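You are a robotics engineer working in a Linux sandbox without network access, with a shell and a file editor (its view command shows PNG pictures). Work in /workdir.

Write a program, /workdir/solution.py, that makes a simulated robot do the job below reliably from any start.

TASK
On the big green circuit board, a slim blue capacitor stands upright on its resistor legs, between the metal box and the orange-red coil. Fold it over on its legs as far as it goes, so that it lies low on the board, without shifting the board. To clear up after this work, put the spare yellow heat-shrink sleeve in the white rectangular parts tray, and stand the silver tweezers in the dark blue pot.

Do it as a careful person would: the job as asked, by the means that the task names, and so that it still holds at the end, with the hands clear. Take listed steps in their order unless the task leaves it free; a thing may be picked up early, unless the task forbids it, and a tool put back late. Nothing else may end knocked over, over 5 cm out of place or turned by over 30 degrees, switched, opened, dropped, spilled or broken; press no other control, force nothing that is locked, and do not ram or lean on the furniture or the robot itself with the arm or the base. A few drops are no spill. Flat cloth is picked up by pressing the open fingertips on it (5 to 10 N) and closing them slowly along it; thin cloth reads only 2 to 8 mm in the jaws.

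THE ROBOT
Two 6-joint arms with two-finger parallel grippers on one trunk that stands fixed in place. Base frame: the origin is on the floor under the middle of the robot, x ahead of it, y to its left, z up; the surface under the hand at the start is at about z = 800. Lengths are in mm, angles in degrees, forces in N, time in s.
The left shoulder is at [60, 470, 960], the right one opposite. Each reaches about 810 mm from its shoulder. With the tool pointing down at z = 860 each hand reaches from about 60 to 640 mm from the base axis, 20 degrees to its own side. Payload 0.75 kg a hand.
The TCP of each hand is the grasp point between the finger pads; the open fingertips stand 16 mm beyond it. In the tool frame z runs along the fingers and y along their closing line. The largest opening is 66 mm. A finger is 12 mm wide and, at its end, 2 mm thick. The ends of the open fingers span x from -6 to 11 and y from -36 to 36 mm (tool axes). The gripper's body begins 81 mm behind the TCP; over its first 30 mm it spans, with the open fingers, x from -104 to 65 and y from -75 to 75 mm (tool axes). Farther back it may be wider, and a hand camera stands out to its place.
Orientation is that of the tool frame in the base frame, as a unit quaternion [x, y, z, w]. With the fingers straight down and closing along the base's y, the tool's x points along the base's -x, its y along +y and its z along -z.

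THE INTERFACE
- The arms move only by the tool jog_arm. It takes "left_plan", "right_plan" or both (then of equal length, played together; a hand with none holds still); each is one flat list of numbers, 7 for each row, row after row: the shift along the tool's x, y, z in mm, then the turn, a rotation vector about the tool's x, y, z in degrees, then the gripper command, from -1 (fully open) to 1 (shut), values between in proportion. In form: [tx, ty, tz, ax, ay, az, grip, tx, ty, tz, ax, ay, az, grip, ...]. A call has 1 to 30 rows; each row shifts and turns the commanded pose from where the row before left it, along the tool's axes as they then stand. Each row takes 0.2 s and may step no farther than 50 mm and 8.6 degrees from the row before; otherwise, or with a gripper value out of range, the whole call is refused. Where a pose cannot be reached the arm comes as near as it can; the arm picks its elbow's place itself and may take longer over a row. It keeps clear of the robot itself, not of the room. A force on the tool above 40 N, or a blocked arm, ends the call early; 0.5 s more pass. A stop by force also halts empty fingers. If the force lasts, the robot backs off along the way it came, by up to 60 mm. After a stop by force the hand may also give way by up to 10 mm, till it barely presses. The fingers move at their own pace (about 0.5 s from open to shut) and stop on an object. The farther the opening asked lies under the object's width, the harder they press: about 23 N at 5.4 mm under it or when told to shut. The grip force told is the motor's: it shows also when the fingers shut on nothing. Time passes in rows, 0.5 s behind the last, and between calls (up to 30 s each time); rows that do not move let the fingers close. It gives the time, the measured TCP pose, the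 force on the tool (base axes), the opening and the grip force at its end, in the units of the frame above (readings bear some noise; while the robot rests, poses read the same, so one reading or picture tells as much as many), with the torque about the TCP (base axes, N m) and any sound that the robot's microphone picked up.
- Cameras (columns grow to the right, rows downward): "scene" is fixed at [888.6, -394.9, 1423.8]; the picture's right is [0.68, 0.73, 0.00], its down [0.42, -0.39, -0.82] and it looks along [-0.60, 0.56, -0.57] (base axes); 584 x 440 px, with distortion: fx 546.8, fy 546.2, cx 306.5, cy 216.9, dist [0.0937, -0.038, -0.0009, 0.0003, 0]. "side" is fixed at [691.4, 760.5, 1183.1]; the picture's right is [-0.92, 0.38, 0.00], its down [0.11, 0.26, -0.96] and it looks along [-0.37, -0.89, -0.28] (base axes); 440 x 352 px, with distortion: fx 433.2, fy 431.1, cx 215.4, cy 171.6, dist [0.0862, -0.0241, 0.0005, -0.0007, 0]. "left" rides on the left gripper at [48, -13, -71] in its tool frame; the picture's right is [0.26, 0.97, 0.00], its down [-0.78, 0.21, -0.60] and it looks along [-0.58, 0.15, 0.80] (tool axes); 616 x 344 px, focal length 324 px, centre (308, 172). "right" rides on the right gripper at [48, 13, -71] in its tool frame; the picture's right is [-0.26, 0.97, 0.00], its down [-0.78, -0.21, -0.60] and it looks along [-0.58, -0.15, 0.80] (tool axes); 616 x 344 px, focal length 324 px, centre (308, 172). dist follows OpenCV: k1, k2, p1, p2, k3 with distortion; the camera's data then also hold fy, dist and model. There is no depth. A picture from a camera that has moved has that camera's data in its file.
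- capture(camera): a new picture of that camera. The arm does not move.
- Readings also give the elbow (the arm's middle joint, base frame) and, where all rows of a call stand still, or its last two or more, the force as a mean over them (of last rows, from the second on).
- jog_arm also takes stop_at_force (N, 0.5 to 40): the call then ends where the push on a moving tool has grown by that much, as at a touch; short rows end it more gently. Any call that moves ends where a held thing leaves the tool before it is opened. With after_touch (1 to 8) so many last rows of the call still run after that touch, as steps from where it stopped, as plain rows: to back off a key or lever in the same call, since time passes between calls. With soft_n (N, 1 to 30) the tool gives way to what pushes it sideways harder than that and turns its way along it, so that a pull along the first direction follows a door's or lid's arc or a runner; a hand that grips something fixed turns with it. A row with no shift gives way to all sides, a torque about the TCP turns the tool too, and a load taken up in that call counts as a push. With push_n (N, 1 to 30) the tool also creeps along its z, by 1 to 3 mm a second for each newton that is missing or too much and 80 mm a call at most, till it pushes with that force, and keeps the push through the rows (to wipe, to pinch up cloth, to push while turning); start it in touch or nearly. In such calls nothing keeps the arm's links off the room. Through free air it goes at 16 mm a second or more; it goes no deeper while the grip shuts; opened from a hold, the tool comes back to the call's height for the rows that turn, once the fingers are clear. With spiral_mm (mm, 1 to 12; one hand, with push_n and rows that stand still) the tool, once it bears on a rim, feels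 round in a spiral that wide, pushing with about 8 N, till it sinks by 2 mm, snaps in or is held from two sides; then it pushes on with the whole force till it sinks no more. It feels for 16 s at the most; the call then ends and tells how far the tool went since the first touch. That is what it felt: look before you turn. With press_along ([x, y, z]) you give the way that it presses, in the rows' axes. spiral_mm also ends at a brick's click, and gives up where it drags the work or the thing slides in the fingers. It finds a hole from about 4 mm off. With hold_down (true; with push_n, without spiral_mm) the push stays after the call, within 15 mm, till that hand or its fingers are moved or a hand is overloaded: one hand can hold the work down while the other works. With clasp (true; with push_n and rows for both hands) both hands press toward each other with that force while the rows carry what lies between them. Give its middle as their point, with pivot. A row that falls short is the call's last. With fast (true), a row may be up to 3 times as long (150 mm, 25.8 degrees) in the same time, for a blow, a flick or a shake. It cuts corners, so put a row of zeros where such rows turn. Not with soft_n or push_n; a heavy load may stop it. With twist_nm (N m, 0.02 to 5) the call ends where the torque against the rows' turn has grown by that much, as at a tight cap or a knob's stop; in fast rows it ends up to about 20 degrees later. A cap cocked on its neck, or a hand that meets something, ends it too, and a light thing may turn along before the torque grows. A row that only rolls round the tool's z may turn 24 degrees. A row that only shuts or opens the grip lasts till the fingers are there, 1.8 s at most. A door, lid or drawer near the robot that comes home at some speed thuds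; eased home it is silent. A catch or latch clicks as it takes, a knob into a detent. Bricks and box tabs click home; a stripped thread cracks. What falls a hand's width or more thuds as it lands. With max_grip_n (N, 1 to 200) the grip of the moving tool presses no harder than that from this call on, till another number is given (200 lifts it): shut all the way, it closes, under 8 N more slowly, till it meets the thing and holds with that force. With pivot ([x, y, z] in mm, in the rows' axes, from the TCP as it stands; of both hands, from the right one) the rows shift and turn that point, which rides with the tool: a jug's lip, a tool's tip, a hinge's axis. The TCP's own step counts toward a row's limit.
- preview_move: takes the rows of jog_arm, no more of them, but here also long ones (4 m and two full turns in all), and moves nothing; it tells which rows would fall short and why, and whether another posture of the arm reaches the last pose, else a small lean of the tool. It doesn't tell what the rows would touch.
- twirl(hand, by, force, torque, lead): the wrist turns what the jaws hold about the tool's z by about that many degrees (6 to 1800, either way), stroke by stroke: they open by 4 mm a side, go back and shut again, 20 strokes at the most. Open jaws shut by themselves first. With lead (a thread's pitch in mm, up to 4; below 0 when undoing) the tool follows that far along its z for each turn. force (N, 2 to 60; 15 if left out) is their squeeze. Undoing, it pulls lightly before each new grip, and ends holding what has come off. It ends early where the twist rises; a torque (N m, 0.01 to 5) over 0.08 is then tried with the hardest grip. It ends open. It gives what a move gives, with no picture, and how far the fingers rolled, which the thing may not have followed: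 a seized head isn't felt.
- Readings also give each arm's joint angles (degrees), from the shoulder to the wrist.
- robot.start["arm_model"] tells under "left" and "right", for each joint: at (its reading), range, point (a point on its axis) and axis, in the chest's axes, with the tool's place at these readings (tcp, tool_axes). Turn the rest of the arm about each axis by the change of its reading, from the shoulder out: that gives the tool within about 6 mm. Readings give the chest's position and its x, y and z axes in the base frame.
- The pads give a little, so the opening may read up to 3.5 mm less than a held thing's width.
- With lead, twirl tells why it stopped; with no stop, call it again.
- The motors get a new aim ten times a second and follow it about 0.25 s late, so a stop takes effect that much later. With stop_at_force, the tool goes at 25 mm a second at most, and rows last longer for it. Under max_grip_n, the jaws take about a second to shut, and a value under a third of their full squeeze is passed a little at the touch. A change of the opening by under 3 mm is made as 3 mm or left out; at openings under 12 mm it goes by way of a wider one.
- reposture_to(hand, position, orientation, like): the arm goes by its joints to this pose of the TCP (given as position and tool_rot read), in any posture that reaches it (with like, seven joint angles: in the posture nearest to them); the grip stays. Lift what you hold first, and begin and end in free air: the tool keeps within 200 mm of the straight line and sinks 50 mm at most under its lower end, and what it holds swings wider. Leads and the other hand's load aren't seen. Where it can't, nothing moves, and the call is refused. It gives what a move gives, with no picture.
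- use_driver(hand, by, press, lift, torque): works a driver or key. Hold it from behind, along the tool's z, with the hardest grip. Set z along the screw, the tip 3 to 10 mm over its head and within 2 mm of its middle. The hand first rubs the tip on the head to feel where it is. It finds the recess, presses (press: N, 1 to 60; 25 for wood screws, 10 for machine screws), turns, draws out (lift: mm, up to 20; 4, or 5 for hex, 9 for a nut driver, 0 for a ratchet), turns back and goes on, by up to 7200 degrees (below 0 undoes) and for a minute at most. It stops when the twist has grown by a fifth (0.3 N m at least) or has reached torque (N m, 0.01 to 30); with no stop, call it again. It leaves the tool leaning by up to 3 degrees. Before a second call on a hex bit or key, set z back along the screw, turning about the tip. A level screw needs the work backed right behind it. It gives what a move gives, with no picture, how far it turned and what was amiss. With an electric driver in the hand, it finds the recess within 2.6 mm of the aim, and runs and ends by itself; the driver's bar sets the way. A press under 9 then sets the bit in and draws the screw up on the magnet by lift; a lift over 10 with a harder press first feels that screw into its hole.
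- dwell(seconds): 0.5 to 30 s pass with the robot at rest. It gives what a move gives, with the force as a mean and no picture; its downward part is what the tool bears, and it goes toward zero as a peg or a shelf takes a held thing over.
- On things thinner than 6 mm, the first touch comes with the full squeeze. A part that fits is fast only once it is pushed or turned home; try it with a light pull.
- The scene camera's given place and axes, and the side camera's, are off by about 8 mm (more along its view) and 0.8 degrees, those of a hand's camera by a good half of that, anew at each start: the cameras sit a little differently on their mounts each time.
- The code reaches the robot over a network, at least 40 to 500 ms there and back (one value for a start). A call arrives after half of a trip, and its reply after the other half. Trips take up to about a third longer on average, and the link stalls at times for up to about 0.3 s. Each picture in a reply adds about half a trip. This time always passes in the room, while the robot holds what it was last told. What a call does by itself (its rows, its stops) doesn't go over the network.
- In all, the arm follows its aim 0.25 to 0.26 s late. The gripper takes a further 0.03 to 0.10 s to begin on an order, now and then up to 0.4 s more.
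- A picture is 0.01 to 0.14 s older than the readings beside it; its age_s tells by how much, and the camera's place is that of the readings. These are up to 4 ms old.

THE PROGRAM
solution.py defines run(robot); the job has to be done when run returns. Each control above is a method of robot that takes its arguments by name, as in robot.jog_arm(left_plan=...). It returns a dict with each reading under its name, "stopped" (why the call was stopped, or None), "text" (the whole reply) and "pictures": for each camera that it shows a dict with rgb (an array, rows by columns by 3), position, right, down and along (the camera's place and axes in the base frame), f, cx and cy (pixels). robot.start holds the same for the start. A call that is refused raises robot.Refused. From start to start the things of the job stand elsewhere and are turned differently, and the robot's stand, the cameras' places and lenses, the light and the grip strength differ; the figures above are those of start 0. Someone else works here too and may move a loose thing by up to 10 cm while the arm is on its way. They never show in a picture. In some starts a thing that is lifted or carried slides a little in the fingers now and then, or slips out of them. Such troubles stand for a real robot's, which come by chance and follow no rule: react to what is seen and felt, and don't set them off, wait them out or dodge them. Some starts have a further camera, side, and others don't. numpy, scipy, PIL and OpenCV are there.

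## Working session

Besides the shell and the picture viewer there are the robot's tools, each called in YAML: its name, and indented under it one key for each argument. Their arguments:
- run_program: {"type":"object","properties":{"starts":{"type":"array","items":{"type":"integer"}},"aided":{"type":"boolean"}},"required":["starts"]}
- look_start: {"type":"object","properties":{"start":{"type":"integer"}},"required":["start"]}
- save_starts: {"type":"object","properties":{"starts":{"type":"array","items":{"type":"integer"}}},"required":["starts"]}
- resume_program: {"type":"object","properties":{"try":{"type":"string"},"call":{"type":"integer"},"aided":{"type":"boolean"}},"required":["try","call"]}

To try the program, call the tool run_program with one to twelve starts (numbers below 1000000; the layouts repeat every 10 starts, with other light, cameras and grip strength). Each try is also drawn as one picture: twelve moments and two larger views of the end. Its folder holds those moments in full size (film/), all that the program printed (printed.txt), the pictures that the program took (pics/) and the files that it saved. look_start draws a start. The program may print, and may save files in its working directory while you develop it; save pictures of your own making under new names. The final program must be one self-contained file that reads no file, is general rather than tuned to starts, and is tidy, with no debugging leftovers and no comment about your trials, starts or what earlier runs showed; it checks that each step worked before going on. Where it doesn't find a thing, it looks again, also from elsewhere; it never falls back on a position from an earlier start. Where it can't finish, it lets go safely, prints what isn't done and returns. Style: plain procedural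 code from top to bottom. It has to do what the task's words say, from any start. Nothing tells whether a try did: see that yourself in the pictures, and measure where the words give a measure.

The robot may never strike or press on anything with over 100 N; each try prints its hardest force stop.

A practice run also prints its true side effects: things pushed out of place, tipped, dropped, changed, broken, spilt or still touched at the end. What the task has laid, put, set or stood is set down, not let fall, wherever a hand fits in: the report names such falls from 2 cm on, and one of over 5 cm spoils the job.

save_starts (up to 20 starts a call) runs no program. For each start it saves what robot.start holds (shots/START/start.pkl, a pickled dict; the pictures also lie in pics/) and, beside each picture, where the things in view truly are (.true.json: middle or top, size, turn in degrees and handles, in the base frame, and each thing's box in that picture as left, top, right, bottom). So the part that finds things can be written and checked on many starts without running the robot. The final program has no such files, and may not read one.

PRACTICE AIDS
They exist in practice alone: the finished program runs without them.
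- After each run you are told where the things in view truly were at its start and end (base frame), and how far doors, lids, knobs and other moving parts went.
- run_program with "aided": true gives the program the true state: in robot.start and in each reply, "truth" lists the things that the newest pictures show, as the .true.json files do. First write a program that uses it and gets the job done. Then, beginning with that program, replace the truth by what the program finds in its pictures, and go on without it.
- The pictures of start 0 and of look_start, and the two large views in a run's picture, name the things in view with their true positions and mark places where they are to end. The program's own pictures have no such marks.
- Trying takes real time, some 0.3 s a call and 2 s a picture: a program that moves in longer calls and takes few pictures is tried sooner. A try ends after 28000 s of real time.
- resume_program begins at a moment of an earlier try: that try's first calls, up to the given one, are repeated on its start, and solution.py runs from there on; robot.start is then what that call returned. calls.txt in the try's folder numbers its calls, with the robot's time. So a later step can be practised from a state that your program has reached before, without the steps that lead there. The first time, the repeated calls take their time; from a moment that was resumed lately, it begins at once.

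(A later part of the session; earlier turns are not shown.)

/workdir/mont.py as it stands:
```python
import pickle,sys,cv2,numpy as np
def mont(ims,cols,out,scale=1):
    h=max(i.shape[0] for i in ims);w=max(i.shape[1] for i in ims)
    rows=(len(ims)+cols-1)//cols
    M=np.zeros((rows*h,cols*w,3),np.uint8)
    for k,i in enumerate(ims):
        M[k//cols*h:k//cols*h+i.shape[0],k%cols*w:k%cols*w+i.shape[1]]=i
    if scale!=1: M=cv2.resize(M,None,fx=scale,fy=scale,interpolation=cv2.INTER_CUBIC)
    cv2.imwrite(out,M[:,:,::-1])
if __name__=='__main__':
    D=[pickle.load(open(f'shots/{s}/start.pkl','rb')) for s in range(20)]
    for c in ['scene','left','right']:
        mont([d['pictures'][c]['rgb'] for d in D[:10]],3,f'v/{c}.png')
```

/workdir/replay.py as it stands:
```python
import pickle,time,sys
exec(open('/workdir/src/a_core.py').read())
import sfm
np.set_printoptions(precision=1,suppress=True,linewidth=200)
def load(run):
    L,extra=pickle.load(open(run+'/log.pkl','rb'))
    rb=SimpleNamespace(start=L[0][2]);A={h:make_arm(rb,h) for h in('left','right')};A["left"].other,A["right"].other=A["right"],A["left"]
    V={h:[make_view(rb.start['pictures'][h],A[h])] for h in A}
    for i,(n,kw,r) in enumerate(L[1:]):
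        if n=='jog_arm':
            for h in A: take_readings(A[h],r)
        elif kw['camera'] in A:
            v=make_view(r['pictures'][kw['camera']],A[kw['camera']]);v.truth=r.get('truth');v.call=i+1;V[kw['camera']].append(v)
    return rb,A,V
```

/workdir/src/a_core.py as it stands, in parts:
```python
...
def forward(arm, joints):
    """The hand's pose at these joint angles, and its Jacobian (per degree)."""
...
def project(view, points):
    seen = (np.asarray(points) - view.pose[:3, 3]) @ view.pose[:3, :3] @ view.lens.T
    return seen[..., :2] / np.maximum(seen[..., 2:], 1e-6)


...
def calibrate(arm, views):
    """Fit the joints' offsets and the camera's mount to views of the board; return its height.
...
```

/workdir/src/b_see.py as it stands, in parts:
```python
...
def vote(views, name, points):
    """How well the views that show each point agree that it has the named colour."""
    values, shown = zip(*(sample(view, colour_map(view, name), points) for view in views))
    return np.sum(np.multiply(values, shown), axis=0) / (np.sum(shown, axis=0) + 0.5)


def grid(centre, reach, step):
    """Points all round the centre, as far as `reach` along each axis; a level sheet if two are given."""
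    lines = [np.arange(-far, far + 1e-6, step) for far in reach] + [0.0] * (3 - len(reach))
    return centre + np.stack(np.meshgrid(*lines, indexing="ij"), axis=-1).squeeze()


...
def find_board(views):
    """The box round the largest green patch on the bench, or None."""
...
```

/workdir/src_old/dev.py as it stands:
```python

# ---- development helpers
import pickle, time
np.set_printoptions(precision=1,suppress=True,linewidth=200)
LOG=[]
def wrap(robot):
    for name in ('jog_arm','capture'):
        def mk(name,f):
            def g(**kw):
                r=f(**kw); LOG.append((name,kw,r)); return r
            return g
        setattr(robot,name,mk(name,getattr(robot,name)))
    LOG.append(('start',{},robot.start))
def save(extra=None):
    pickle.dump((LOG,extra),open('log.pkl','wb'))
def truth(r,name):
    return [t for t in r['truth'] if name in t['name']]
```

```bash
cd /workdir && cat > t40.py <<'E'
exec(open('replay.py').read())
for f in 'b_see c_fold d_tidy'.split(): exec(open(f'src/{f}.py').read())
from mont import mont
ims=[]
for run in ('022_start2','022_start6'):
    rb,A,V=load('runs/'+run);a=A['right'];vs=V['right']
    print(run,[getattr(v,'call',0) for v in vs[:8]]);views=vs[:5] if vs[4].call<31 else vs[:4];calibrate(a,views)
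    for v in vs: v.pose=forward(a,v.joints+a.offsets)[0]@a.mount;v.hidden=a.fingers
    board=find_board(views);points=grid(board.place,[160,160],1.0);g=vote(views,'green',points);print(board)
    room=ndimage.distance_transform_edt(g>0.4);off=(points-board.place)@board.along*np.sign(board.along@(a.shoulder-board.place));print('max room',room[off>68].max())
    ims+=[np.uint8(np.dstack([g*255,g*255,(room>7)*255]))]
    v=vs[len(views)+1];ims.append(cv2.resize(v.rgb,(575,321)))
    if run[-1]=='6':
        h=forward(a,v.joints+a.offsets)[0][:3,3];P=grid(np.append(h[:2],805.5),[14,14],1.);print(h,vote([v],'green',P).mean(),project(v,P[14,14]))
print(a.limits.T)
L=pickle.load(open('runs/022_start6/log.pkl','rb'))[0]
for i in (169,171): ims.append(cv2.resize(L[i][2]['pictures']['right']['rgb'],(575,321)))
cv2.imwrite('v/a.png',np.vstack([np.hstack([ims[0],ims[1],ims[4]]),np.hstack([ims[2],ims[3],ims[5]])])[...,::-1])
E
python t40.py
```

```text
022_start2 [0, 22, 24, 26, 28, 33, 35, 37]
namespace(place=array([792.8, 193.7, 805.5]), along=array([-0.,  1.,  0.]), length=449.0751647949219, width=338.070068359375)
max room 24.186773244895647
022_start6 [0, 22, 24, 26, 28, 33, 37, 61]
namespace(place=array([654.7,  63. , 805.5]), along=array([0., 1., 0.]), length=278.3246765136719, width=157.78746032714844)
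max room 18.0
[593.5  -4.2 834. ] 0.2329740532712839 [279.8  -1.4]
[[-175. -104.    2. -175. -105. -175.]
 [ 175.   70.  178.  175.  126.  175.]]
```

View /workdir/v/a.png

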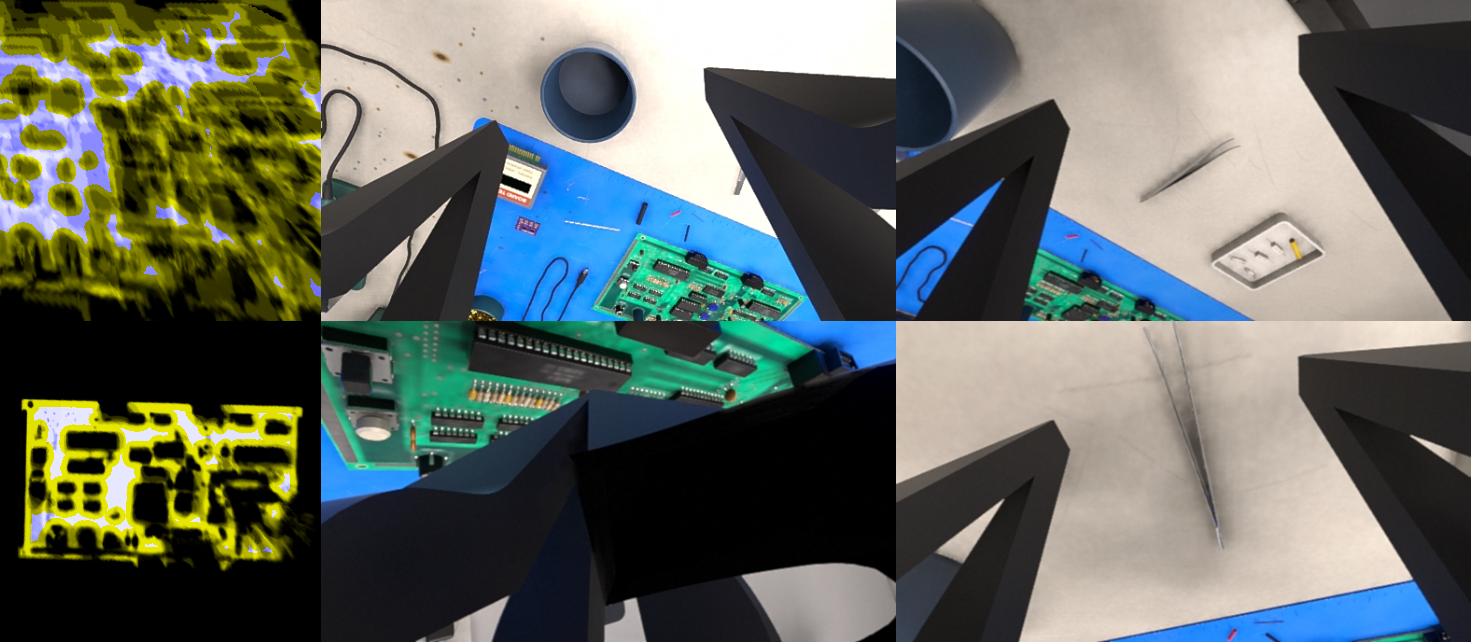

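```bash
cd /workdir && cat build.sh && wc -l src/*.py && cat src/a_core.py
```

```text
cat src/a_core.py src/b_see.py src/c_fold.py src/d_tidy.py src/e_main.py > solution.py
[ "$1" = final ] || cat src/dev.py >> solution.py
python -m pyflakes solution.py 2>/dev/null; python -c "import solution"
  449 src/a_core.py
  275 src/b_see.py
  245 src/c_fold.py
  206 src/d_tidy.py
   54 src/dev.py
   41 src/e_main.py
 1270 total
"""Fold the capacitor over, put the sleeve in the tray and stand the tweezers in the pot.

Lengths are in mm and angles in degrees. A pose is a 4 x 4 matrix in the base frame;
the pose of a hand is that of the middle of its fingertips, with the tool's axes.
"""
from itertools import combinations, product
from types import SimpleNamespace

import cv2
import numpy as np
from scipy import ndimage
from scipy.optimize import least_squares
from scipy.spatial.transform import Rotation

UP = np.array([0.0, 0.0, 1.0])
BENCH_Z = 800.0
BOARD_HEIGHT = 5.5                      # of its upper face over the bench
JOINTS = [0, 1, 3, 4, 5, 6]             # the readings hold a third joint that never moves
STIFFNESS = np.array([0.75, 4.6, 5.5, 0.18, 0.65, 0.18])        # of the joints, N m a degree
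TIP = np.array([2.5, 0.0, 16.5])        # middle of the fingertips, seen from the TCP
TIP_HALF_WIDTH = 5.0
HAND_LENGTH = 216.0                     # from the wrist to the fingertips
FULL_OPENING = 66.0
WELL_BENT = 50.0                        # at a straighter elbow, friction reads as a large force on the tool
EASY_STRETCH = 572.0                    # from the shoulder to the wrist with the elbow just well bent
CLEAR_HEIGHT = 140.0                    # of the fingertips over the bench, to pass over all that stands there


class Unfinished(Exception):
    """A step cannot be completed."""


# ---------------------------------------------------------------- geometry

def unit(vector):
    return vector / np.linalg.norm(vector, axis=-1, keepdims=True)


def level(vector):
    return np.asarray(vector, float) * [1.0, 1.0, 0.0]


def turn(rotation_vector):
    return cv2.Rodrigues(np.radians(np.asarray(rotation_vector, float)))[0]


def turn_of(matrix):
    return Rotation.from_matrix(matrix).as_rotvec(degrees=True)


def make_pose(place, axes=np.eye(3)):
    pose = np.eye(4)
    pose[:3, :3], pose[:3, 3] = axes, place
    return pose


def shifted(pose, shift):
    return make_pose(pose[:3, 3] + shift, pose[:3, :3])


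def hand_axes(ahead, lean_to=UP, lean=0.0):
    """Fingers down and the camera looking `ahead`, then the fingertips swung toward `lean_to`."""
    ahead = unit(level(ahead))
    upright = np.column_stack([-ahead, np.cross(UP, ahead), -UP])
    if lean == 0:
        return upright
    return turn(lean * np.cross(unit(level(lean_to)), UP)) @ upright


# ---------------------------------------------------------------- the arms

def make_arm(robot, side):
    start = robot.start
    model = start["arm_model"][side]
    chest = make_pose(start["chest position"], np.array(start["chest axes"]).T)
    tool = Rotation.from_matrix(np.array(model["tool_axes"]).T).as_matrix()
    arm = SimpleNamespace(
        robot=robot, side=side, chest=chest,
        axes=unit(np.array(model["axis"])[JOINTS]), points=np.array(model["point"])[JOINTS],
        home=np.array(model["at"])[JOINTS], limits=np.array(model["range"])[JOINTS],
        home_pose=make_pose(model["tcp"], tool) @ make_pose(TIP),
        offsets=np.zeros(6), extra_lag=np.zeros((3, 6)), grip=-1.0, fingers=None)
    arm.shoulder = (chest @ np.append(arm.points[1], 1.0))[:3]
    take_readings(arm, start, anew=True)
    arm.given_mount = np.linalg.inv(forward(arm, arm.home)[0]) @ given_camera_pose(start["pictures"][side])
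    arm.mount = arm.given_mount
    return arm


def forward(arm, joints):
    """The hand's pose at these joint angles, and its Jacobian (per degree)."""
    pose, axes, points = arm.chest, [], []
    for axis, point, angle in zip(arm.axes, arm.points, joints - arm.home):
        axes.append(pose[:3, :3] @ axis)
        points.append(pose[:3, :3] @ point + pose[:3, 3])
        swing = turn(axis * angle)
        pose = pose @ make_pose(point - swing @ point, swing)
    pose = pose @ arm.home_pose
    speeds = np.radians(np.cross(axes, pose[:3, 3] - np.array(points)))
    return pose, np.hstack([speeds, axes]).T


def inverse(arm, pose, joints, damping=1e-3):
    """The joint angles for a pose, near the given ones, and by how much they miss it."""
    joints = np.array(joints, float)
    for _ in range(40):
        reached, jacobian = forward(arm, joints)
        miss = np.append(pose[:3, 3] - reached[:3, 3], turn_of(pose[:3, :3] @ reached[:3, :3].T))
        step = np.linalg.solve(jacobian.T @ jacobian + damping * np.eye(6), jacobian.T @ miss)
        joints += step / max(1.0, np.abs(step).max() / 20)
        if np.abs(step).max() < 1e-3:
            break
    return joints, np.linalg.norm(miss)


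def joints_for(arm, pose, near=None):
    """Joint readings that truly bring the hand to the pose with room to spare, or None."""
    if near is None:
        out = unit(level(pose[:3, 3] - arm.shoulder))
        over = make_pose(arm.shoulder + 400 * out, hand_axes(out))
        near = inverse(arm, over, arm.home)[0] - arm.offsets
    joints, miss = inverse(arm, pose, near + arm.offsets)
    if np.cos(np.radians(joints[3])) < 0:
        joints, miss = inverse(arm, pose, joints * [1, 1, 1, 1, -1, 1] + [0, 0, 0, 180, 0, 180])
    joints = (joints - arm.offsets + 180) % 360 - 180
    inside = np.all((joints > arm.limits[:, 0] + 4) & (joints < arm.limits[:, 1] - 4))
    return joints if miss < 0.3 and inside and 22 < joints[2] < 150 else None


def take_readings(arm, reply, anew=False):
    """Note where the arm is. At the start and after a stop, the command also begins `anew` from there."""
    axes = Rotation.from_quat(reply[arm.side + "_tool_rot"]).as_matrix()
    pose = make_pose(reply[arm.side + "_position"], axes) @ make_pose(TIP)
    arm.joints = inverse(arm, pose, np.array(reply[arm.side + "_joint angles"])[JOINTS], damping=0.3)[0]
    arm.opening = reply[arm.side + "_opening"]
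    if anew:
        arm.command, arm.way = pose, np.zeros(6, int)
        arm.lag, arm.lead = np.zeros((2, 6))


def hand_pose(arm):
    return forward(arm, arm.joints + arm.offsets)[0]


def play(arm, poses, rests=0, **options):
    """Send the commanded pose through these poses, one a row. False if the arm was stopped."""
    rows = []
    for pose in poses:
        step = make_pose(TIP) @ np.linalg.inv(arm.command) @ pose @ make_pose(-TIP)
        shift, swing = step[:3, 3], turn_of(step[:3, :3])
        count = int(max(np.linalg.norm(shift) / 48, np.linalg.norm(swing) / 8.4)) + 1
        rows += [[*(shift @ turn(swing * done / count) / count), *(swing / count), arm.grip] for done in range(count)]
        arm.command = pose
    rows += [[0.0] * 6 + [arm.grip]] * rests
    for first in range(0, len(rows), 30):
        plan = [float(number) for row in rows[first:first + 30] for number in row]
        reply = arm.robot.jog_arm(**{arm.side + "_plan": plan}, **options)
        stopped = bool(reply["stopped"]) or "out of reach" in reply["text"]
        for each in (arm, arm.other):
            take_readings(each, reply, anew=stopped)
        if stopped:
            return False
    return True


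def usual_lag(arm, joints, way):
    """How far a command has to lead each joint for it to move that way against its friction."""
    reach = np.linalg.norm(level(forward(arm, joints)[0][:3, 3] - arm.shoulder))
    lag = way * [0.15, 0.4, 0.5, 0.2, 0.25, 0.3]
    if way[1] < 0:
        lag[1] = -np.interp(reach, [200, 460, 640], [0.7, 1.5, 2.4])
    return lag + arm.extra_lag[way, range(6)]


def move_joints(arm, waypoints, pace=25.0, rests=1, push=None):
    """Go through joint waypoints at `pace` mm a row, with the command leading by each joint's lag.

    With `push`, a force (N) for all waypoints or one for each, the hand bears down on something and
    the command leads by as much more as gives that force. After a free move the lag is measured anew.
    """
    poses, joints = [], arm.joints
    for goal, force in zip(waypoints, np.broadcast_to(0.0 if push is None else push, (len(waypoints), 3))):
        lead = np.degrees(force @ forward(arm, goal + arm.offsets)[1][:3]) / 1000 / STIFFNESS
        way = np.where(np.abs(goal - joints) > 0.06, np.sign(goal - joints), arm.way).astype(int)
        if push is not None:
            way[1:3] = 1
        if np.any(way != arm.way):
            arm.lag = np.where(way == arm.way, arm.lag, usual_lag(arm, goal, way))
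            arm.way = way
            poses.append(forward(arm, joints + arm.lag + arm.lead)[0])
        first, last = joints + arm.lag + arm.lead, goal + arm.lag + lead
        speeds = np.array([forward(arm, at)[1] @ (last - first) for at in np.linspace(first, last, 3)])
        distance, swing = (np.linalg.norm(part, axis=1).max() for part in (speeds[:, :3], speeds[:, 3:]))
        count = int(max(distance / pace, swing / 7, np.abs(last - first).max() / 9)) + 1
        poses += [forward(arm, at)[0] for at in np.linspace(first, last, count + 1)[1:]]
        joints, arm.lead = goal, lead
    if not play(arm, poses, rests):
        return False
    if push is None:
        usual = usual_lag(arm, joints, arm.way)
        arm.lag = np.clip(arm.lag + joints - arm.joints, usual - 1.0, usual + 1.0)
        arm.extra_lag[arm.way, range(6)] += 0.3 * (arm.lag - usual)
        arm.extra_lag = arm.extra_lag.clip(-1.0, 1.0)
    return True


def move(arm, poses, push=None, **options):
    """Move the hand through true poses. False if it was stopped on the way.

    In free air a nearly straight arm lifts both its links and then lowers both, as that reads the least force.
    """
    waypoints = [arm.joints]
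    for pose in poses:
        last = waypoints[-1]
        goal = joints_for(arm, pose, last)
        if goal is None:
            goal = joints_for(arm, pose)
        if goal is None:
            raise Unfinished("the %s hand cannot reach %s" % (arm.side, np.round(pose[:3, 3])))
        shoulder, elbow = (goal - last)[1:3]
        if push is None and shoulder * elbow < -2.0 and min(last[2], goal[2]) < WELL_BENT - 5:
            bent = last + (goal - last) * np.clip((WELL_BENT - last[2]) / elbow, 0.0, 1.0)
            first, second = (last, bent) if elbow > 0 else (bent, goal)
            lifted = (first + second) / 2
            lifted[1:3] = np.minimum(first, second)[1:3] - 0.5
            waypoints += [lifted, bent] if elbow > 0 else [bent, lifted]
        waypoints.append(goal)
    return move_joints(arm, waypoints[1:], push=push, **options)


def press(arm, force, rests=2):
    """Push with this force (N) on what the hand touches."""
    return move_joints(arm, [arm.joints], pace=8, rests=rests, push=force)


def settle(arm, pose, tolerance=1.0):
    """Correct the hand's place in free air till it is close to the pose."""
    for _ in range(3):
        if np.linalg.norm(hand_pose(arm)[:3, 3] - pose[:3, 3]) > tolerance:
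            move(arm, [pose], pace=8, rests=3)


def stretch(arm, pose):
    """How far the wrist is from the shoulder."""
    return np.linalg.norm(pose[:3, 3] - HAND_LENGTH * pose[:3, 2] - arm.shoulder)


def raised(arm, pose, height):
    """The pose at no less than this height over the bench, drawn in so that the elbow stays bent."""
    pose = shifted(pose, max(0.0, BENCH_Z + height - pose[2, 3]) * UP)
    return shifted(pose, max(0.0, stretch(arm, pose) - EASY_STRETCH) * unit(level(arm.shoulder - pose[:3, 3])))


def travel(arm, pose, height=CLEAR_HEIGHT, rests=3):
    """Go up to a height, across, and down to the pose; once more if the arm is stopped on the way."""
    return any(move(arm, [raised(arm, hand_pose(arm), height), raised(arm, pose, height), pose], pace=30, rests=rests)
               for _ in range(2))


def clearance(pose, opening, points):
    """How far the nearest of the points is from the fingers, rail, camera and motor of a hand."""
    x, y, z = ((points - pose[:3, 3]) @ pose[:3, :3]).T
    taper = 0.36 * np.clip(-z, 0.0, 60.0)
    parts = [(np.abs(x) - TIP_HALF_WIDTH - taper, np.abs(y) - opening / 2 - 2 - taper, z),
             (np.abs(x) - 35, np.abs(y) - 75, z + 97),
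             (np.abs(x - 48) - 14, np.abs(y) - 27, z + 78),
             (np.abs(x + 68) - 39, np.abs(y) - 27, z + 100)]
    return np.max(parts, axis=1).min()


def set_opening(arm, opening, rests=3, **options):
    arm.grip = 1.0 - 2.0 * min(opening / FULL_OPENING, 1.0)
    play(arm, [], rests, **options)


def park(arm):
    """Take the hand up and to its own side, out of the other arm's way."""
    ahead = np.array([1.0, 0.0, 0.0])
    pose = make_pose(arm.shoulder + 260 * ahead + 80 * UP, hand_axes(ahead))
    if np.linalg.norm(hand_pose(arm)[:3, 3] - pose[:3, 3]) > 40 and not travel(arm, pose, 170, rests=0):
        raise Unfinished("the %s arm is blocked" % arm.side)


# ---------------------------------------------------------------- pictures

def given_camera_pose(picture):
    axes = np.column_stack([picture["right"], picture["down"], picture["along"]])
    return make_pose(picture["position"], Rotation.from_matrix(axes).as_matrix())


def make_view(picture, arm=None):
    """A picture with its lens and pose; that of a hand's camera also holds the arm's joints."""
    lens = np.array([[picture["f"], 0, picture["cx"] - 0.5],
                     [0, picture.get("fy", picture["f"]), picture["cy"] - 0.5], [0, 0, 1]])
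    rgb = np.ascontiguousarray(picture["rgb"], np.uint8)
    if "dist" in picture:
        rgb = cv2.undistort(rgb, lens, np.array(picture["dist"], float))
    view = SimpleNamespace(rgb=rgb, lens=lens, pose=given_camera_pose(picture), arm=arm, hidden=~rgb.any(axis=2))
    if arm:
        view.joints = inverse(arm, view.pose @ np.linalg.inv(arm.given_mount), arm.joints)[0]
        view.pose = forward(arm, view.joints + arm.offsets)[0] @ arm.mount
        view.hidden = np.zeros(rgb.shape[:2], bool) if arm.fingers is None else arm.fingers
    return view


def look(arm):
    return make_view(arm.robot.capture(camera=arm.side)["pictures"][arm.side], arm)


def fixed_view(robot, name):
    return make_view(robot.capture(camera=name)["pictures"][name])


def fixed_views(robot):
    return [fixed_view(robot, name) for name in ("scene", "side") if name in robot.start["pictures"]]


def project(view, points):
    seen = (np.asarray(points) - view.pose[:3, 3]) @ view.pose[:3, :3] @ view.lens.T
    return seen[..., :2] / np.maximum(seen[..., 2:], 1e-6)


def camera_rays(view, pixels):
    pixels = np.asarray(pixels, float)
    return unit(np.concatenate([pixels, np.ones_like(pixels[..., :1])], -1) @ np.linalg.inv(view.lens).T)


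def on_plane(view, pixels, z):
    rays = camera_rays(view, pixels) @ view.pose[:3, :3].T
    return view.pose[:3, 3] + rays * (z - view.pose[2, 3]) / np.minimum(rays[..., 2:], -1e-3)


def viewpoint(arm, target, distance, bearing, height):
    """The most upright hand pose from which the camera looks at the target, not much under this height."""
    out = level(target - arm.shoulder)
    for farther, lean in product((1.0, 1.15, 1.3), range(0, 40, 5)):
        axes = hand_axes(turn(bearing * UP) @ out, out, lean)
        pose = make_pose(target - axes @ (arm.mount[:3, 3] + farther * distance * arm.mount[:3, 2]), axes)
        joints = joints_for(arm, pose) if pose[2, 3] > BENCH_Z + height - 15 else None
        if joints is not None and joints[2] > WELL_BENT:
            return pose
    return None


def look_around(arm, target, stations, height=CLEAR_HEIGHT):
    """Views of the target from those of the (distance, bearing) stations that can be reached."""
    views = []
    for distance, bearing in stations:
        pose = viewpoint(arm, target, distance, bearing, height)
        if pose is not None and travel(arm, pose, height, rests=4):
            views.append(look(arm))
    return views


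# ---------------------------------------------------------------- calibration

def find_fingers(views):
    """Masks of the two open fingers: what stays dark while the hand moves."""
    brightest = np.max([view.rgb.max(axis=2) for view in views], axis=0)
    dark = ndimage.binary_opening(brightest < 0.55 * np.percentile(brightest, 75), iterations=1)
    labels, count = ndimage.label(dark)
    largest = 1 + np.argsort(np.bincount(labels.ravel())[1:])[-2:]
    if count < 2:
        raise Unfinished("the fingers do not show in the hand's pictures")
    return sorted((labels == label for label in largest), key=lambda mask: np.nonzero(mask)[1].mean())


def fingertip_misses(view, mount, outlines):
    """How far each finger's outline reaches past its projected tip, in a fan of directions (px)."""
    camera = SimpleNamespace(pose=mount, lens=view.lens)
    misses = []
    for y, outline in zip((-FULL_OPENING / 2, FULL_OPENING / 2), outlines):
        corners = project(camera, [[TIP_HALF_WIDTH, y, 0], [-TIP_HALF_WIDTH, y, 0]])
        pointing = corners.mean(axis=0) - project(camera, [0, 1.2 * y, -30])
        angles = np.arctan2(pointing[1], pointing[0]) + np.radians(np.linspace(-45, 45, 7))
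        fan = np.array([np.cos(angles), np.sin(angles)])
        misses.append((outline @ fan).max(axis=0) + 0.5 - (corners @ fan).max(axis=0))
    return np.concatenate(misses)


def match_features(views, hidden):
    """For each pair of views, the camera rays to the details that both show."""
    sift = cv2.SIFT_create(1500, contrastThreshold=0.02)
    mask = cv2.resize(np.uint8(~hidden), None, fx=2, fy=2, interpolation=cv2.INTER_NEAREST)
    for view in views:
        if not hasattr(view, "details"):
            grey = cv2.cvtColor(view.rgb, cv2.COLOR_RGB2GRAY)
            keys, looks = sift.detectAndCompute(cv2.resize(grey, None, fx=2, fy=2, interpolation=cv2.INTER_CUBIC), mask)
            pixels = np.array([key.pt for key in keys]).reshape(-1, 2) / 2 - 0.375
            view.details = camera_rays(view, pixels), looks
    pairs = []
    for (i, a), (j, b) in combinations(enumerate(views), 2):
        if min(len(a.details[0]), len(b.details[0])) < 20:
            continue
        found = cv2.BFMatcher().knnMatch(a.details[1], b.details[1], k=2)
        found = [best for best, second in found if best.distance < 0.78 * second.distance]
        if len(found) < 20:
            continue
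        rays_a = a.details[0][[match.queryIdx for match in found]]
        rays_b = b.details[0][[match.trainIdx for match in found]]
        agree = cv2.findEssentialMat(rays_a[:, :2] / rays_a[:, 2:], rays_b[:, :2] / rays_b[:, 2:], np.eye(3),
                                     cv2.RANSAC, 0.999, 1.0 / a.lens[0, 0])[1]
        if agree is not None and np.count_nonzero(agree) >= 15:
            pairs.append((i, j, rays_a[agree.ravel() > 0], rays_b[agree.ravel() > 0]))
    return pairs


def calibrate(arm, views):
    """Fit the joints' offsets and the camera's mount to views of the board; return its height.

    Rays to the same detail have to meet, near the bench, and the fingertips have to show where they are.
    """
    fingers = find_fingers(views)
    arm.fingers = ndimage.binary_dilation(ndimage.binary_fill_holes(fingers[0] | fingers[1]), iterations=4)
    for view in views:
        view.hidden = arm.fingers
    outlines = [np.argwhere(mask & ~ndimage.binary_erosion(mask))[:, ::-1] for mask in fingers]
    pairs = match_features(views, arm.fingers)
    if len(pairs) < 4:
        raise Unfinished("too few details to calibrate the %s arm on" % arm.side)
    spread = np.array([1, 1, 1.5, 3, 3, 3, 5, 5, 5, 0.5, 0.5, 0.5])

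    def meet(values):
        """By how many pixels each pair's rays miss each other, and the height of the low details."""
        arm.offsets = values[:6]
        arm.mount = make_pose(arm.given_mount[:3, 3] + values[6:9], turn(values[9:]) @ arm.given_mount[:3, :3])
        for view in views:
            view.pose = forward(arm, view.joints + arm.offsets)[0] @ arm.mount
        gaps, heights = [], []
        for i, j, rays_a, rays_b in pairs:
            a, b = rays_a @ views[i].pose[:3, :3].T, rays_b @ views[j].pose[:3, :3].T
            base, normal = views[j].pose[:3, 3] - views[i].pose[:3, 3], np.cross(a, b)
            off_a, off_b = np.cross(base, a), np.cross(base, b)
            gaps.append(views[0].lens[0, 0] * (normal @ base) / np.sqrt(np.sum(off_a ** 2 + off_b ** 2, axis=1)))
            depth = np.sum(off_b * normal, axis=1) / np.sum(normal ** 2, axis=1)
            heights.append(views[i].pose[2, 3] + depth * a[:, 2])
        heights = np.sort(np.concatenate(heights))
        return gaps, heights[len(heights) // 10:len(heights) // 3].mean()

    def misses(values, blur):
        gaps, height = meet(values)
        gaps = [np.tanh(gap / blur) * blur * 10 / np.sqrt(len(gap) + 30) for gap in gaps]
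        return np.concatenate(gaps + [values / spread, [(height - BENCH_Z - BOARD_HEIGHT) / 1.5],
                                      fingertip_misses(views[0], arm.mount, outlines)])

    values = np.zeros(12)
    for blur in (30, 5, 1):
        values = least_squares(misses, values, args=(blur,), x_scale=spread, max_nfev=20).x
    return meet(values)[1]
```

```bash
cd /workdir && cat src/b_see.py
```

```text
# ---------------------------------------------------------------- colours and shapes

def ramp(values, low, high):
    return np.clip((values - low) / (high - low), 0.0, 1.0)


def balanced(view):
    """The picture scaled so that the light bench top is white, of brightness 1."""
    palest = view.rgb.min(axis=2)
    low, high = np.percentile(palest, [85, 95])
    return np.float32(view.rgb / np.maximum(view.rgb[(palest >= low) & (palest <= high)].mean(axis=0), 1))


def colour_map(view, name):
    """How much each pixel has the named colour, from 0 to 1; "wire" is what is thin and bright."""
    if name == "wire":
        light = np.log(np.float32(view.rgb[..., 0]) + 30)
        return ramp(ndimage.gaussian_filter(light, 0.7) - ndimage.median_filter(light, 9), 0.0, 0.4)
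    rgb = 200 * balanced(view) if name in ("slate", "yellow") else np.float32(view.rgb)
    total = rgb.sum(axis=2)
    r, g, b = np.moveaxis(rgb, 2, 0) / (total + 20)
    if name == "green":
        return ramp(g - r, 0.12, 0.22) * ramp(g - b, 0.0, 0.06)
    if name == "red":
        return ramp(r - g, 0.13, 0.28)
    if name == "navy":
        return ramp(b - g, 0.04, 0.16) * ramp(g - r, 0.16, 0.08)
    if name == "slate":
        return ramp(b - r, 0.04, 0.1) * ramp(b - r, 0.45, 0.35) * ramp(b - g, 0.0, 0.04) * ramp(total, 420, 340)
    return ramp(g - b - np.abs(r - g), 0.03, 0.16)


def sample(view, image, points):
    """The image's values where the points lie in the view, and which of them can be seen there."""
    pixels = np.float32(project(view, points)).reshape(len(points), -1, 2).clip(-10, 2000)
    shown = cv2.remap(np.uint8(~view.hidden), pixels, None, cv2.INTER_NEAREST).reshape(points.shape[:-1]) > 0
    values = cv2.remap(np.float32(image), pixels, None, cv2.INTER_LINEAR, borderMode=cv2.BORDER_REPLICATE)
    return values.reshape(shown.shape + image.shape[2:]), shown


def vote(views, name, points):
    """How well the views that show each point agree that it has the named colour."""
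    values, shown = zip(*(sample(view, colour_map(view, name), points) for view in views))
    return np.sum(np.multiply(values, shown), axis=0) / (np.sum(shown, axis=0) + 0.5)


def grid(centre, reach, step):
    """Points all round the centre, as far as `reach` along each axis; a level sheet if two are given."""
    lines = [np.arange(-far, far + 1e-6, step) for far in reach] + [0.0] * (3 - len(reach))
    return centre + np.stack(np.meshgrid(*lines, indexing="ij"), axis=-1).squeeze()


def search_sheet(near, height):
    """Points at this height to search on, and their spacing: finely round a place, else all over the bench."""
    if near is None:
        return grid([420, 0, BENCH_Z + height], [300, 620], 2.0), 2.0
    return grid(level(near) + (BENCH_Z + height) * UP, [170, 170], 1.0), 1.0


def blobs(mask):
    """The connected parts of a mask, the largest first."""
    labels, count = ndimage.label(mask, np.ones((3, 3)))
    sizes = np.bincount(labels.ravel())
    return [labels == label for label in sorted(range(1, count + 1), key=lambda label: -sizes[label])[:25]]


def box_round(points):
    """Middle, direction, length and width of the smallest level box round the points."""
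    middle, sides, angle = cv2.minAreaRect(points[:, :2].astype(np.float32))
    along = turn((angle + 90 * (sides[1] > sides[0])) * UP)[:, 0]
    return SimpleNamespace(place=np.append(middle, points[:, 2].mean()), along=along,
                           length=max(sides), width=min(sides))


def in_box(points, box, margin=0.0):
    return ((np.abs((points - box.place) @ box.along) < box.length / 2 + margin)
            & (np.abs((points - box.place) @ np.cross(UP, box.along)) < box.width / 2 + margin))


def best_match(wanted, unwanted, points, step, shape, angles):
    """Place, direction and score of the best fit of a shape to two images laid on the points.

    The shape gives two masks over its own axes: where the first image counts for it, and the second against.
    """
    spots = grid(np.zeros(3), [84, 84], step)

    def fit(angle):
        inside, outside = shape(*np.moveaxis(spots @ turn(angle * UP), 2, 0)[:2])
        scores = (cv2.filter2D(np.float32(wanted), -1, np.float32(inside / inside.sum()))
                  - cv2.filter2D(np.float32(unwanted), -1, np.float32(outside / outside.sum())))
        return SimpleNamespace(place=points.reshape(-1, 3)[scores.argmax()], along=turn(angle * UP)[:, 0],
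                               score=scores.max(), angle=angle)

    best = max(map(fit, angles), key=lambda match: match.score)
    finer = best.angle + np.linspace(-0.5, 0.5, 7) * (angles[1] - angles[0])
    return max(map(fit, finer), key=lambda match: match.score)


# ---------------------------------------------------------------- finding the things

BODY_HEIGHT = 22.0                      # of the middle of the capacitor's body over the board
LEAD_ASIDE = 2.5                        # of its free lead from the body's middle, toward the metal box
FULL_FOLD = 68.0
SLEEVE_LENGTH, SLEEVE_RADIUS = 32.0, 3.5
TRAY_LENGTH, TRAY_WIDTH, TRAY_HEIGHT, TRAY_FLOOR = 110.0, 84.0, 14.0, 3.0
POT_RADIUS, POT_HEIGHT, POT_FLOOR = 40.0, 80.0, 6.0
TWEEZERS_LENGTH = 121.0


def find_board(views):
    """The box round the largest green patch on the bench, or None."""
    points = grid([550, 0, BENCH_Z + BOARD_HEIGHT], [450, 700], 2.0)
    green = ndimage.binary_opening(vote(views, "green", points) > 0.3, iterations=2)
    patches = blobs(ndimage.binary_closing(green, iterations=8))
    if patches and patches[0].sum() * 2.0 ** 2 > 3000:
        return box_round(points[patches[0]])
    return None


def find_capacitor(views, board):
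    """The middle of the navy body that stands above the board beside something red, or None."""
    reach = board.length / 2 + 20
    points = grid(board.place + BODY_HEIGHT * UP, [reach, reach, 6], 1.5)
    navy, red = (ndimage.gaussian_filter(vote(views, name, points), 1.0).mean(axis=2) for name in ("navy", "red"))
    points = points.mean(axis=2)
    score = navy * ndimage.maximum_filter(red, 17) * in_box(points, board)
    return points.reshape(-1, 3)[score.argmax()] if score.max() > 0.03 else None


def centre_capacitor(views, rough):
    """The middle of the upright body, from close views."""
    points = grid(rough, [12, 12, 20], 0.5)
    score = ndimage.gaussian_filter(vote(views, "navy", points) ** 2, [3, 3, 9], mode="constant")
    return points.reshape(-1, 3)[score.argmax()]


def on_arc(foot, ahead, angle, radius):
    """The point so far up the capacitor when it is folded by this angle."""
    return foot + radius * (np.cos(np.radians(angle)) * UP + np.sin(np.radians(angle)) * ahead)


def line_up(view, earlier, place):
    """Correct a view's pose so that the board round the place lies as in the nearest earlier view.

    Returns how far the board seemed shifted, or None if the pictures do not match.
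    """
    nearest = min(earlier, key=lambda other: np.linalg.norm(other.pose[:3, 3] - view.pose[:3, 3]))
    patch = sample(nearest, nearest.rgb, grid(place, [25, 25], 0.25))[0]
    fit = cv2.matchTemplate(sample(view, view.rgb, grid(place, [45, 45], 0.25))[0], patch, cv2.TM_CCOEFF_NORMED)
    if fit.max() < 0.45:
        return None
    shift = grid(np.zeros(3), [20, 20], 0.25).reshape(-1, 3)[fit.argmax()]
    view.pose = shifted(view.pose, -shift)
    return shift


def fold_angle(views, foot, ahead):
    """By how much the capacitor is folded, or None: roughly by its body, then finely by its free lead."""
    angles, side = np.arange(-10, 85, 0.5), np.cross(UP, ahead)
    ups = np.array([on_arc(0.0, ahead, angle, 1.0) for angle in angles])[:, None, None]
    body = foot + (BODY_HEIGHT + np.arange(-4, 5)[:, None]) * ups + np.arange(-2, 2.1, 0.5)[:, None, None] * side
    navy = ndimage.gaussian_filter((vote(views, "navy", body) ** 2).mean(axis=(1, 2)), 8)
    radii = np.arange(32, 50)[:, None]
    lead = foot + radii * ups + (np.arange(-1, 5.1, 0.25)[:, None, None] + 0.07 * (radii - 41)) * side
    wire = vote(views, "wire", lead).mean(axis=2).max(axis=1) * (navy > 0.6 * navy.max())
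    return angles[wire.argmax()] if navy.max() > 0.06 and wire.max() > 0.35 else None


def sleeve_shape(u, v):
    outside = np.maximum(np.abs(u) - SLEEVE_LENGTH / 2, np.abs(v) - SLEEVE_RADIUS)
    return ramp(outside, 2.0, 0.0), ramp(np.abs(outside - 6.0), 4.0, 3.0)


def find_sleeve(view, near=None):
    points, step = search_sheet(near, SLEEVE_RADIUS)
    yellow, shown = sample(view, colour_map(view, "yellow"), points)
    green = sample(view, colour_map(view, "green"), points)[0]
    return best_match(yellow * shown, yellow + green, points, step, sleeve_shape, np.arange(0, 180, 6))


def tray_shape(u, v):
    corner = 9.0
    u, v = np.abs(u) - TRAY_LENGTH / 2 + corner, np.abs(v) - TRAY_WIDTH / 2 + corner
    off_rim = np.abs(np.hypot(u.clip(0), v.clip(0)) + np.maximum(u, v).clip(None, 0) - corner + 1.7)
    return ramp(off_rim, 2.0, 0.5), ramp(np.abs(off_rim - 4.5), 2.0, 1.0)


def find_tray(view, near=None):
    """The best match of a pale, narrow rim."""
    points, step = search_sheet(near, TRAY_HEIGHT)
    light, shown = sample(view, np.log(balanced(view).min(axis=2) + 0.05), points)
    ridge = np.tanh((light - ndimage.gaussian_filter(light, 4 / step)) / 0.05) / 2
    ridge *= shown & (ndimage.minimum_filter(light, int(12 / step) | 1) > np.log(0.3))
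    tray = best_match(ridge, ridge, points, step, tray_shape, np.arange(0, 180, 4))
    tray.length, tray.width = TRAY_LENGTH, TRAY_WIDTH
    return tray


def pot_shape(u, v):
    """The ring outside is open on one side, where the pot's wall shows."""
    radius = np.hypot(u, v)
    return radius < POT_RADIUS, (radius > POT_RADIUS) & (radius < POT_RADIUS + 10) & (u > -15)


def find_pot(view, near=None):
    points, step = search_sheet(near, POT_HEIGHT)
    slate, shown = sample(view, colour_map(view, "slate"), points)
    slate = np.where(shown, slate, 0.4)
    return best_match(slate, slate, points, step, pot_shape, np.arange(0, 360, 30))


def line_shape(u, v):
    line = ramp(np.maximum(np.abs(u) - 11, np.abs(v)), 1.5, 0.5)
    return line, line


def shows_tweezers_in(view, pot):
    """Whether a thin straight thing shows in the pot's mouth."""
    points = grid(pot.place, [45, 45], 1.0)
    light = sample(view, np.log(view.rgb[..., 0] + 30.0), points)[0]
    marked = np.abs(ndimage.gaussian_filter(light, 0.8) - ndimage.median_filter(light, 15)).clip(0, 0.3)
    marked *= np.linalg.norm(points - pot.place, axis=2) < POT_RADIUS - 8
    return best_match(marked, 0 * marked, points, 1.0, line_shape, np.arange(0, 180, 8)).score > 0.2


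def tweezers_shape(u, v):
    """The points lie toward +u; the ground beyond the two ends weighs most."""
    half = TWEEZERS_LENGTH / 2
    half_width = np.interp(u, [-half, -30, 12, 35, half], [3.8, 3.9, 5.0, 3.5, 0.5])
    outside = np.maximum(np.abs(v) - half_width, np.abs(u) - half)
    ends = ramp(np.abs(np.abs(u) - half - 12), 7.0, 6.0) * ramp(np.abs(v), 5.0, 4.0)
    return ramp(outside, 2.0, 1.0), ramp(np.abs(outside - 6.5), 4.0, 3.0) + 10 * ends


def bluntness(view, place, along):
    """How abruptly the tweezers end on this side of their middle."""
    points = place + grid([TWEEZERS_LENGTH / 2, 0, 0], [10, 3], 0.5) @ np.array([along, np.cross(UP, along), UP])
    profile = np.median(np.log(sample(view, view.rgb, points)[0] + 20), axis=1)
    return np.linalg.norm(profile[6:] - profile[:-6], axis=1).max()


def find_tweezers(view, near=None):
    """The best match of a slim grey thing that stands out from light, plain ground."""
    points, step = search_sheet(near, 2.0)
    rgb, shown = sample(view, balanced(view), points)
    ground = cv2.medianBlur(np.uint8(np.clip(160 * rgb, 0, 255)), int(36 / step) | 1) / 160
    contrast = np.mean(np.log((rgb + 0.1) / (ground + 0.1)) ** 2, axis=2)
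    marked = np.tanh(ndimage.gaussian_filter(contrast, 1.0 / step) / 0.12 ** 2)
    shown &= ground.max(axis=2) > 0.55
    tray = find_tray(view, near)
    if tray.score > 0.3:
        shown &= ~in_box(on_plane(view, project(view, points), BENCH_Z + TRAY_HEIGHT / 2), tray, 6)
    grey = ramp(rgb.min(axis=2), 0.2, 0.4) * ramp(rgb.min(axis=2) / (rgb.max(axis=2) + 0.01), 0.4, 0.6)
    images = np.where(shown, marked * grey, 0.2), np.where(shown, marked, 0.2)
    match = best_match(*images, points, step, tweezers_shape, np.arange(0, 360, 4))
    if bluntness(view, match.place, match.along) > bluntness(view, match.place, -match.along):
        return best_match(*images, points, step, tweezers_shape, match.angle + np.array([178, 182]))
    return match


def room_shape(u, v):
    """The sleeve with a finger on each side of it."""
    footprint = ramp(np.hypot(u / 25, v / 16), 1.0, 0.6)
    return footprint, footprint


def find_room(view, tray):
    """The place and direction on the tray's floor where the least is in the sleeve's way."""
    points = grid(level(tray.place) + (BENCH_Z + TRAY_FLOOR + 2) * UP, [70, 70], 1.0)
    light, shown = sample(view, np.log(balanced(view).mean(axis=2) + 0.05), points)
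    parts = ramp(np.abs(ndimage.gaussian_filter(light, 0.7) - ndimage.gaussian_filter(light, 2.5)), 0.02, 0.05)
    taken = np.where(shown & in_box(points, tray, -5), parts * in_box(points, tray, -13), 1.0)
    return best_match(0 * taken, taken, points, 1.0, room_shape, np.arange(0, 180, 15))
```

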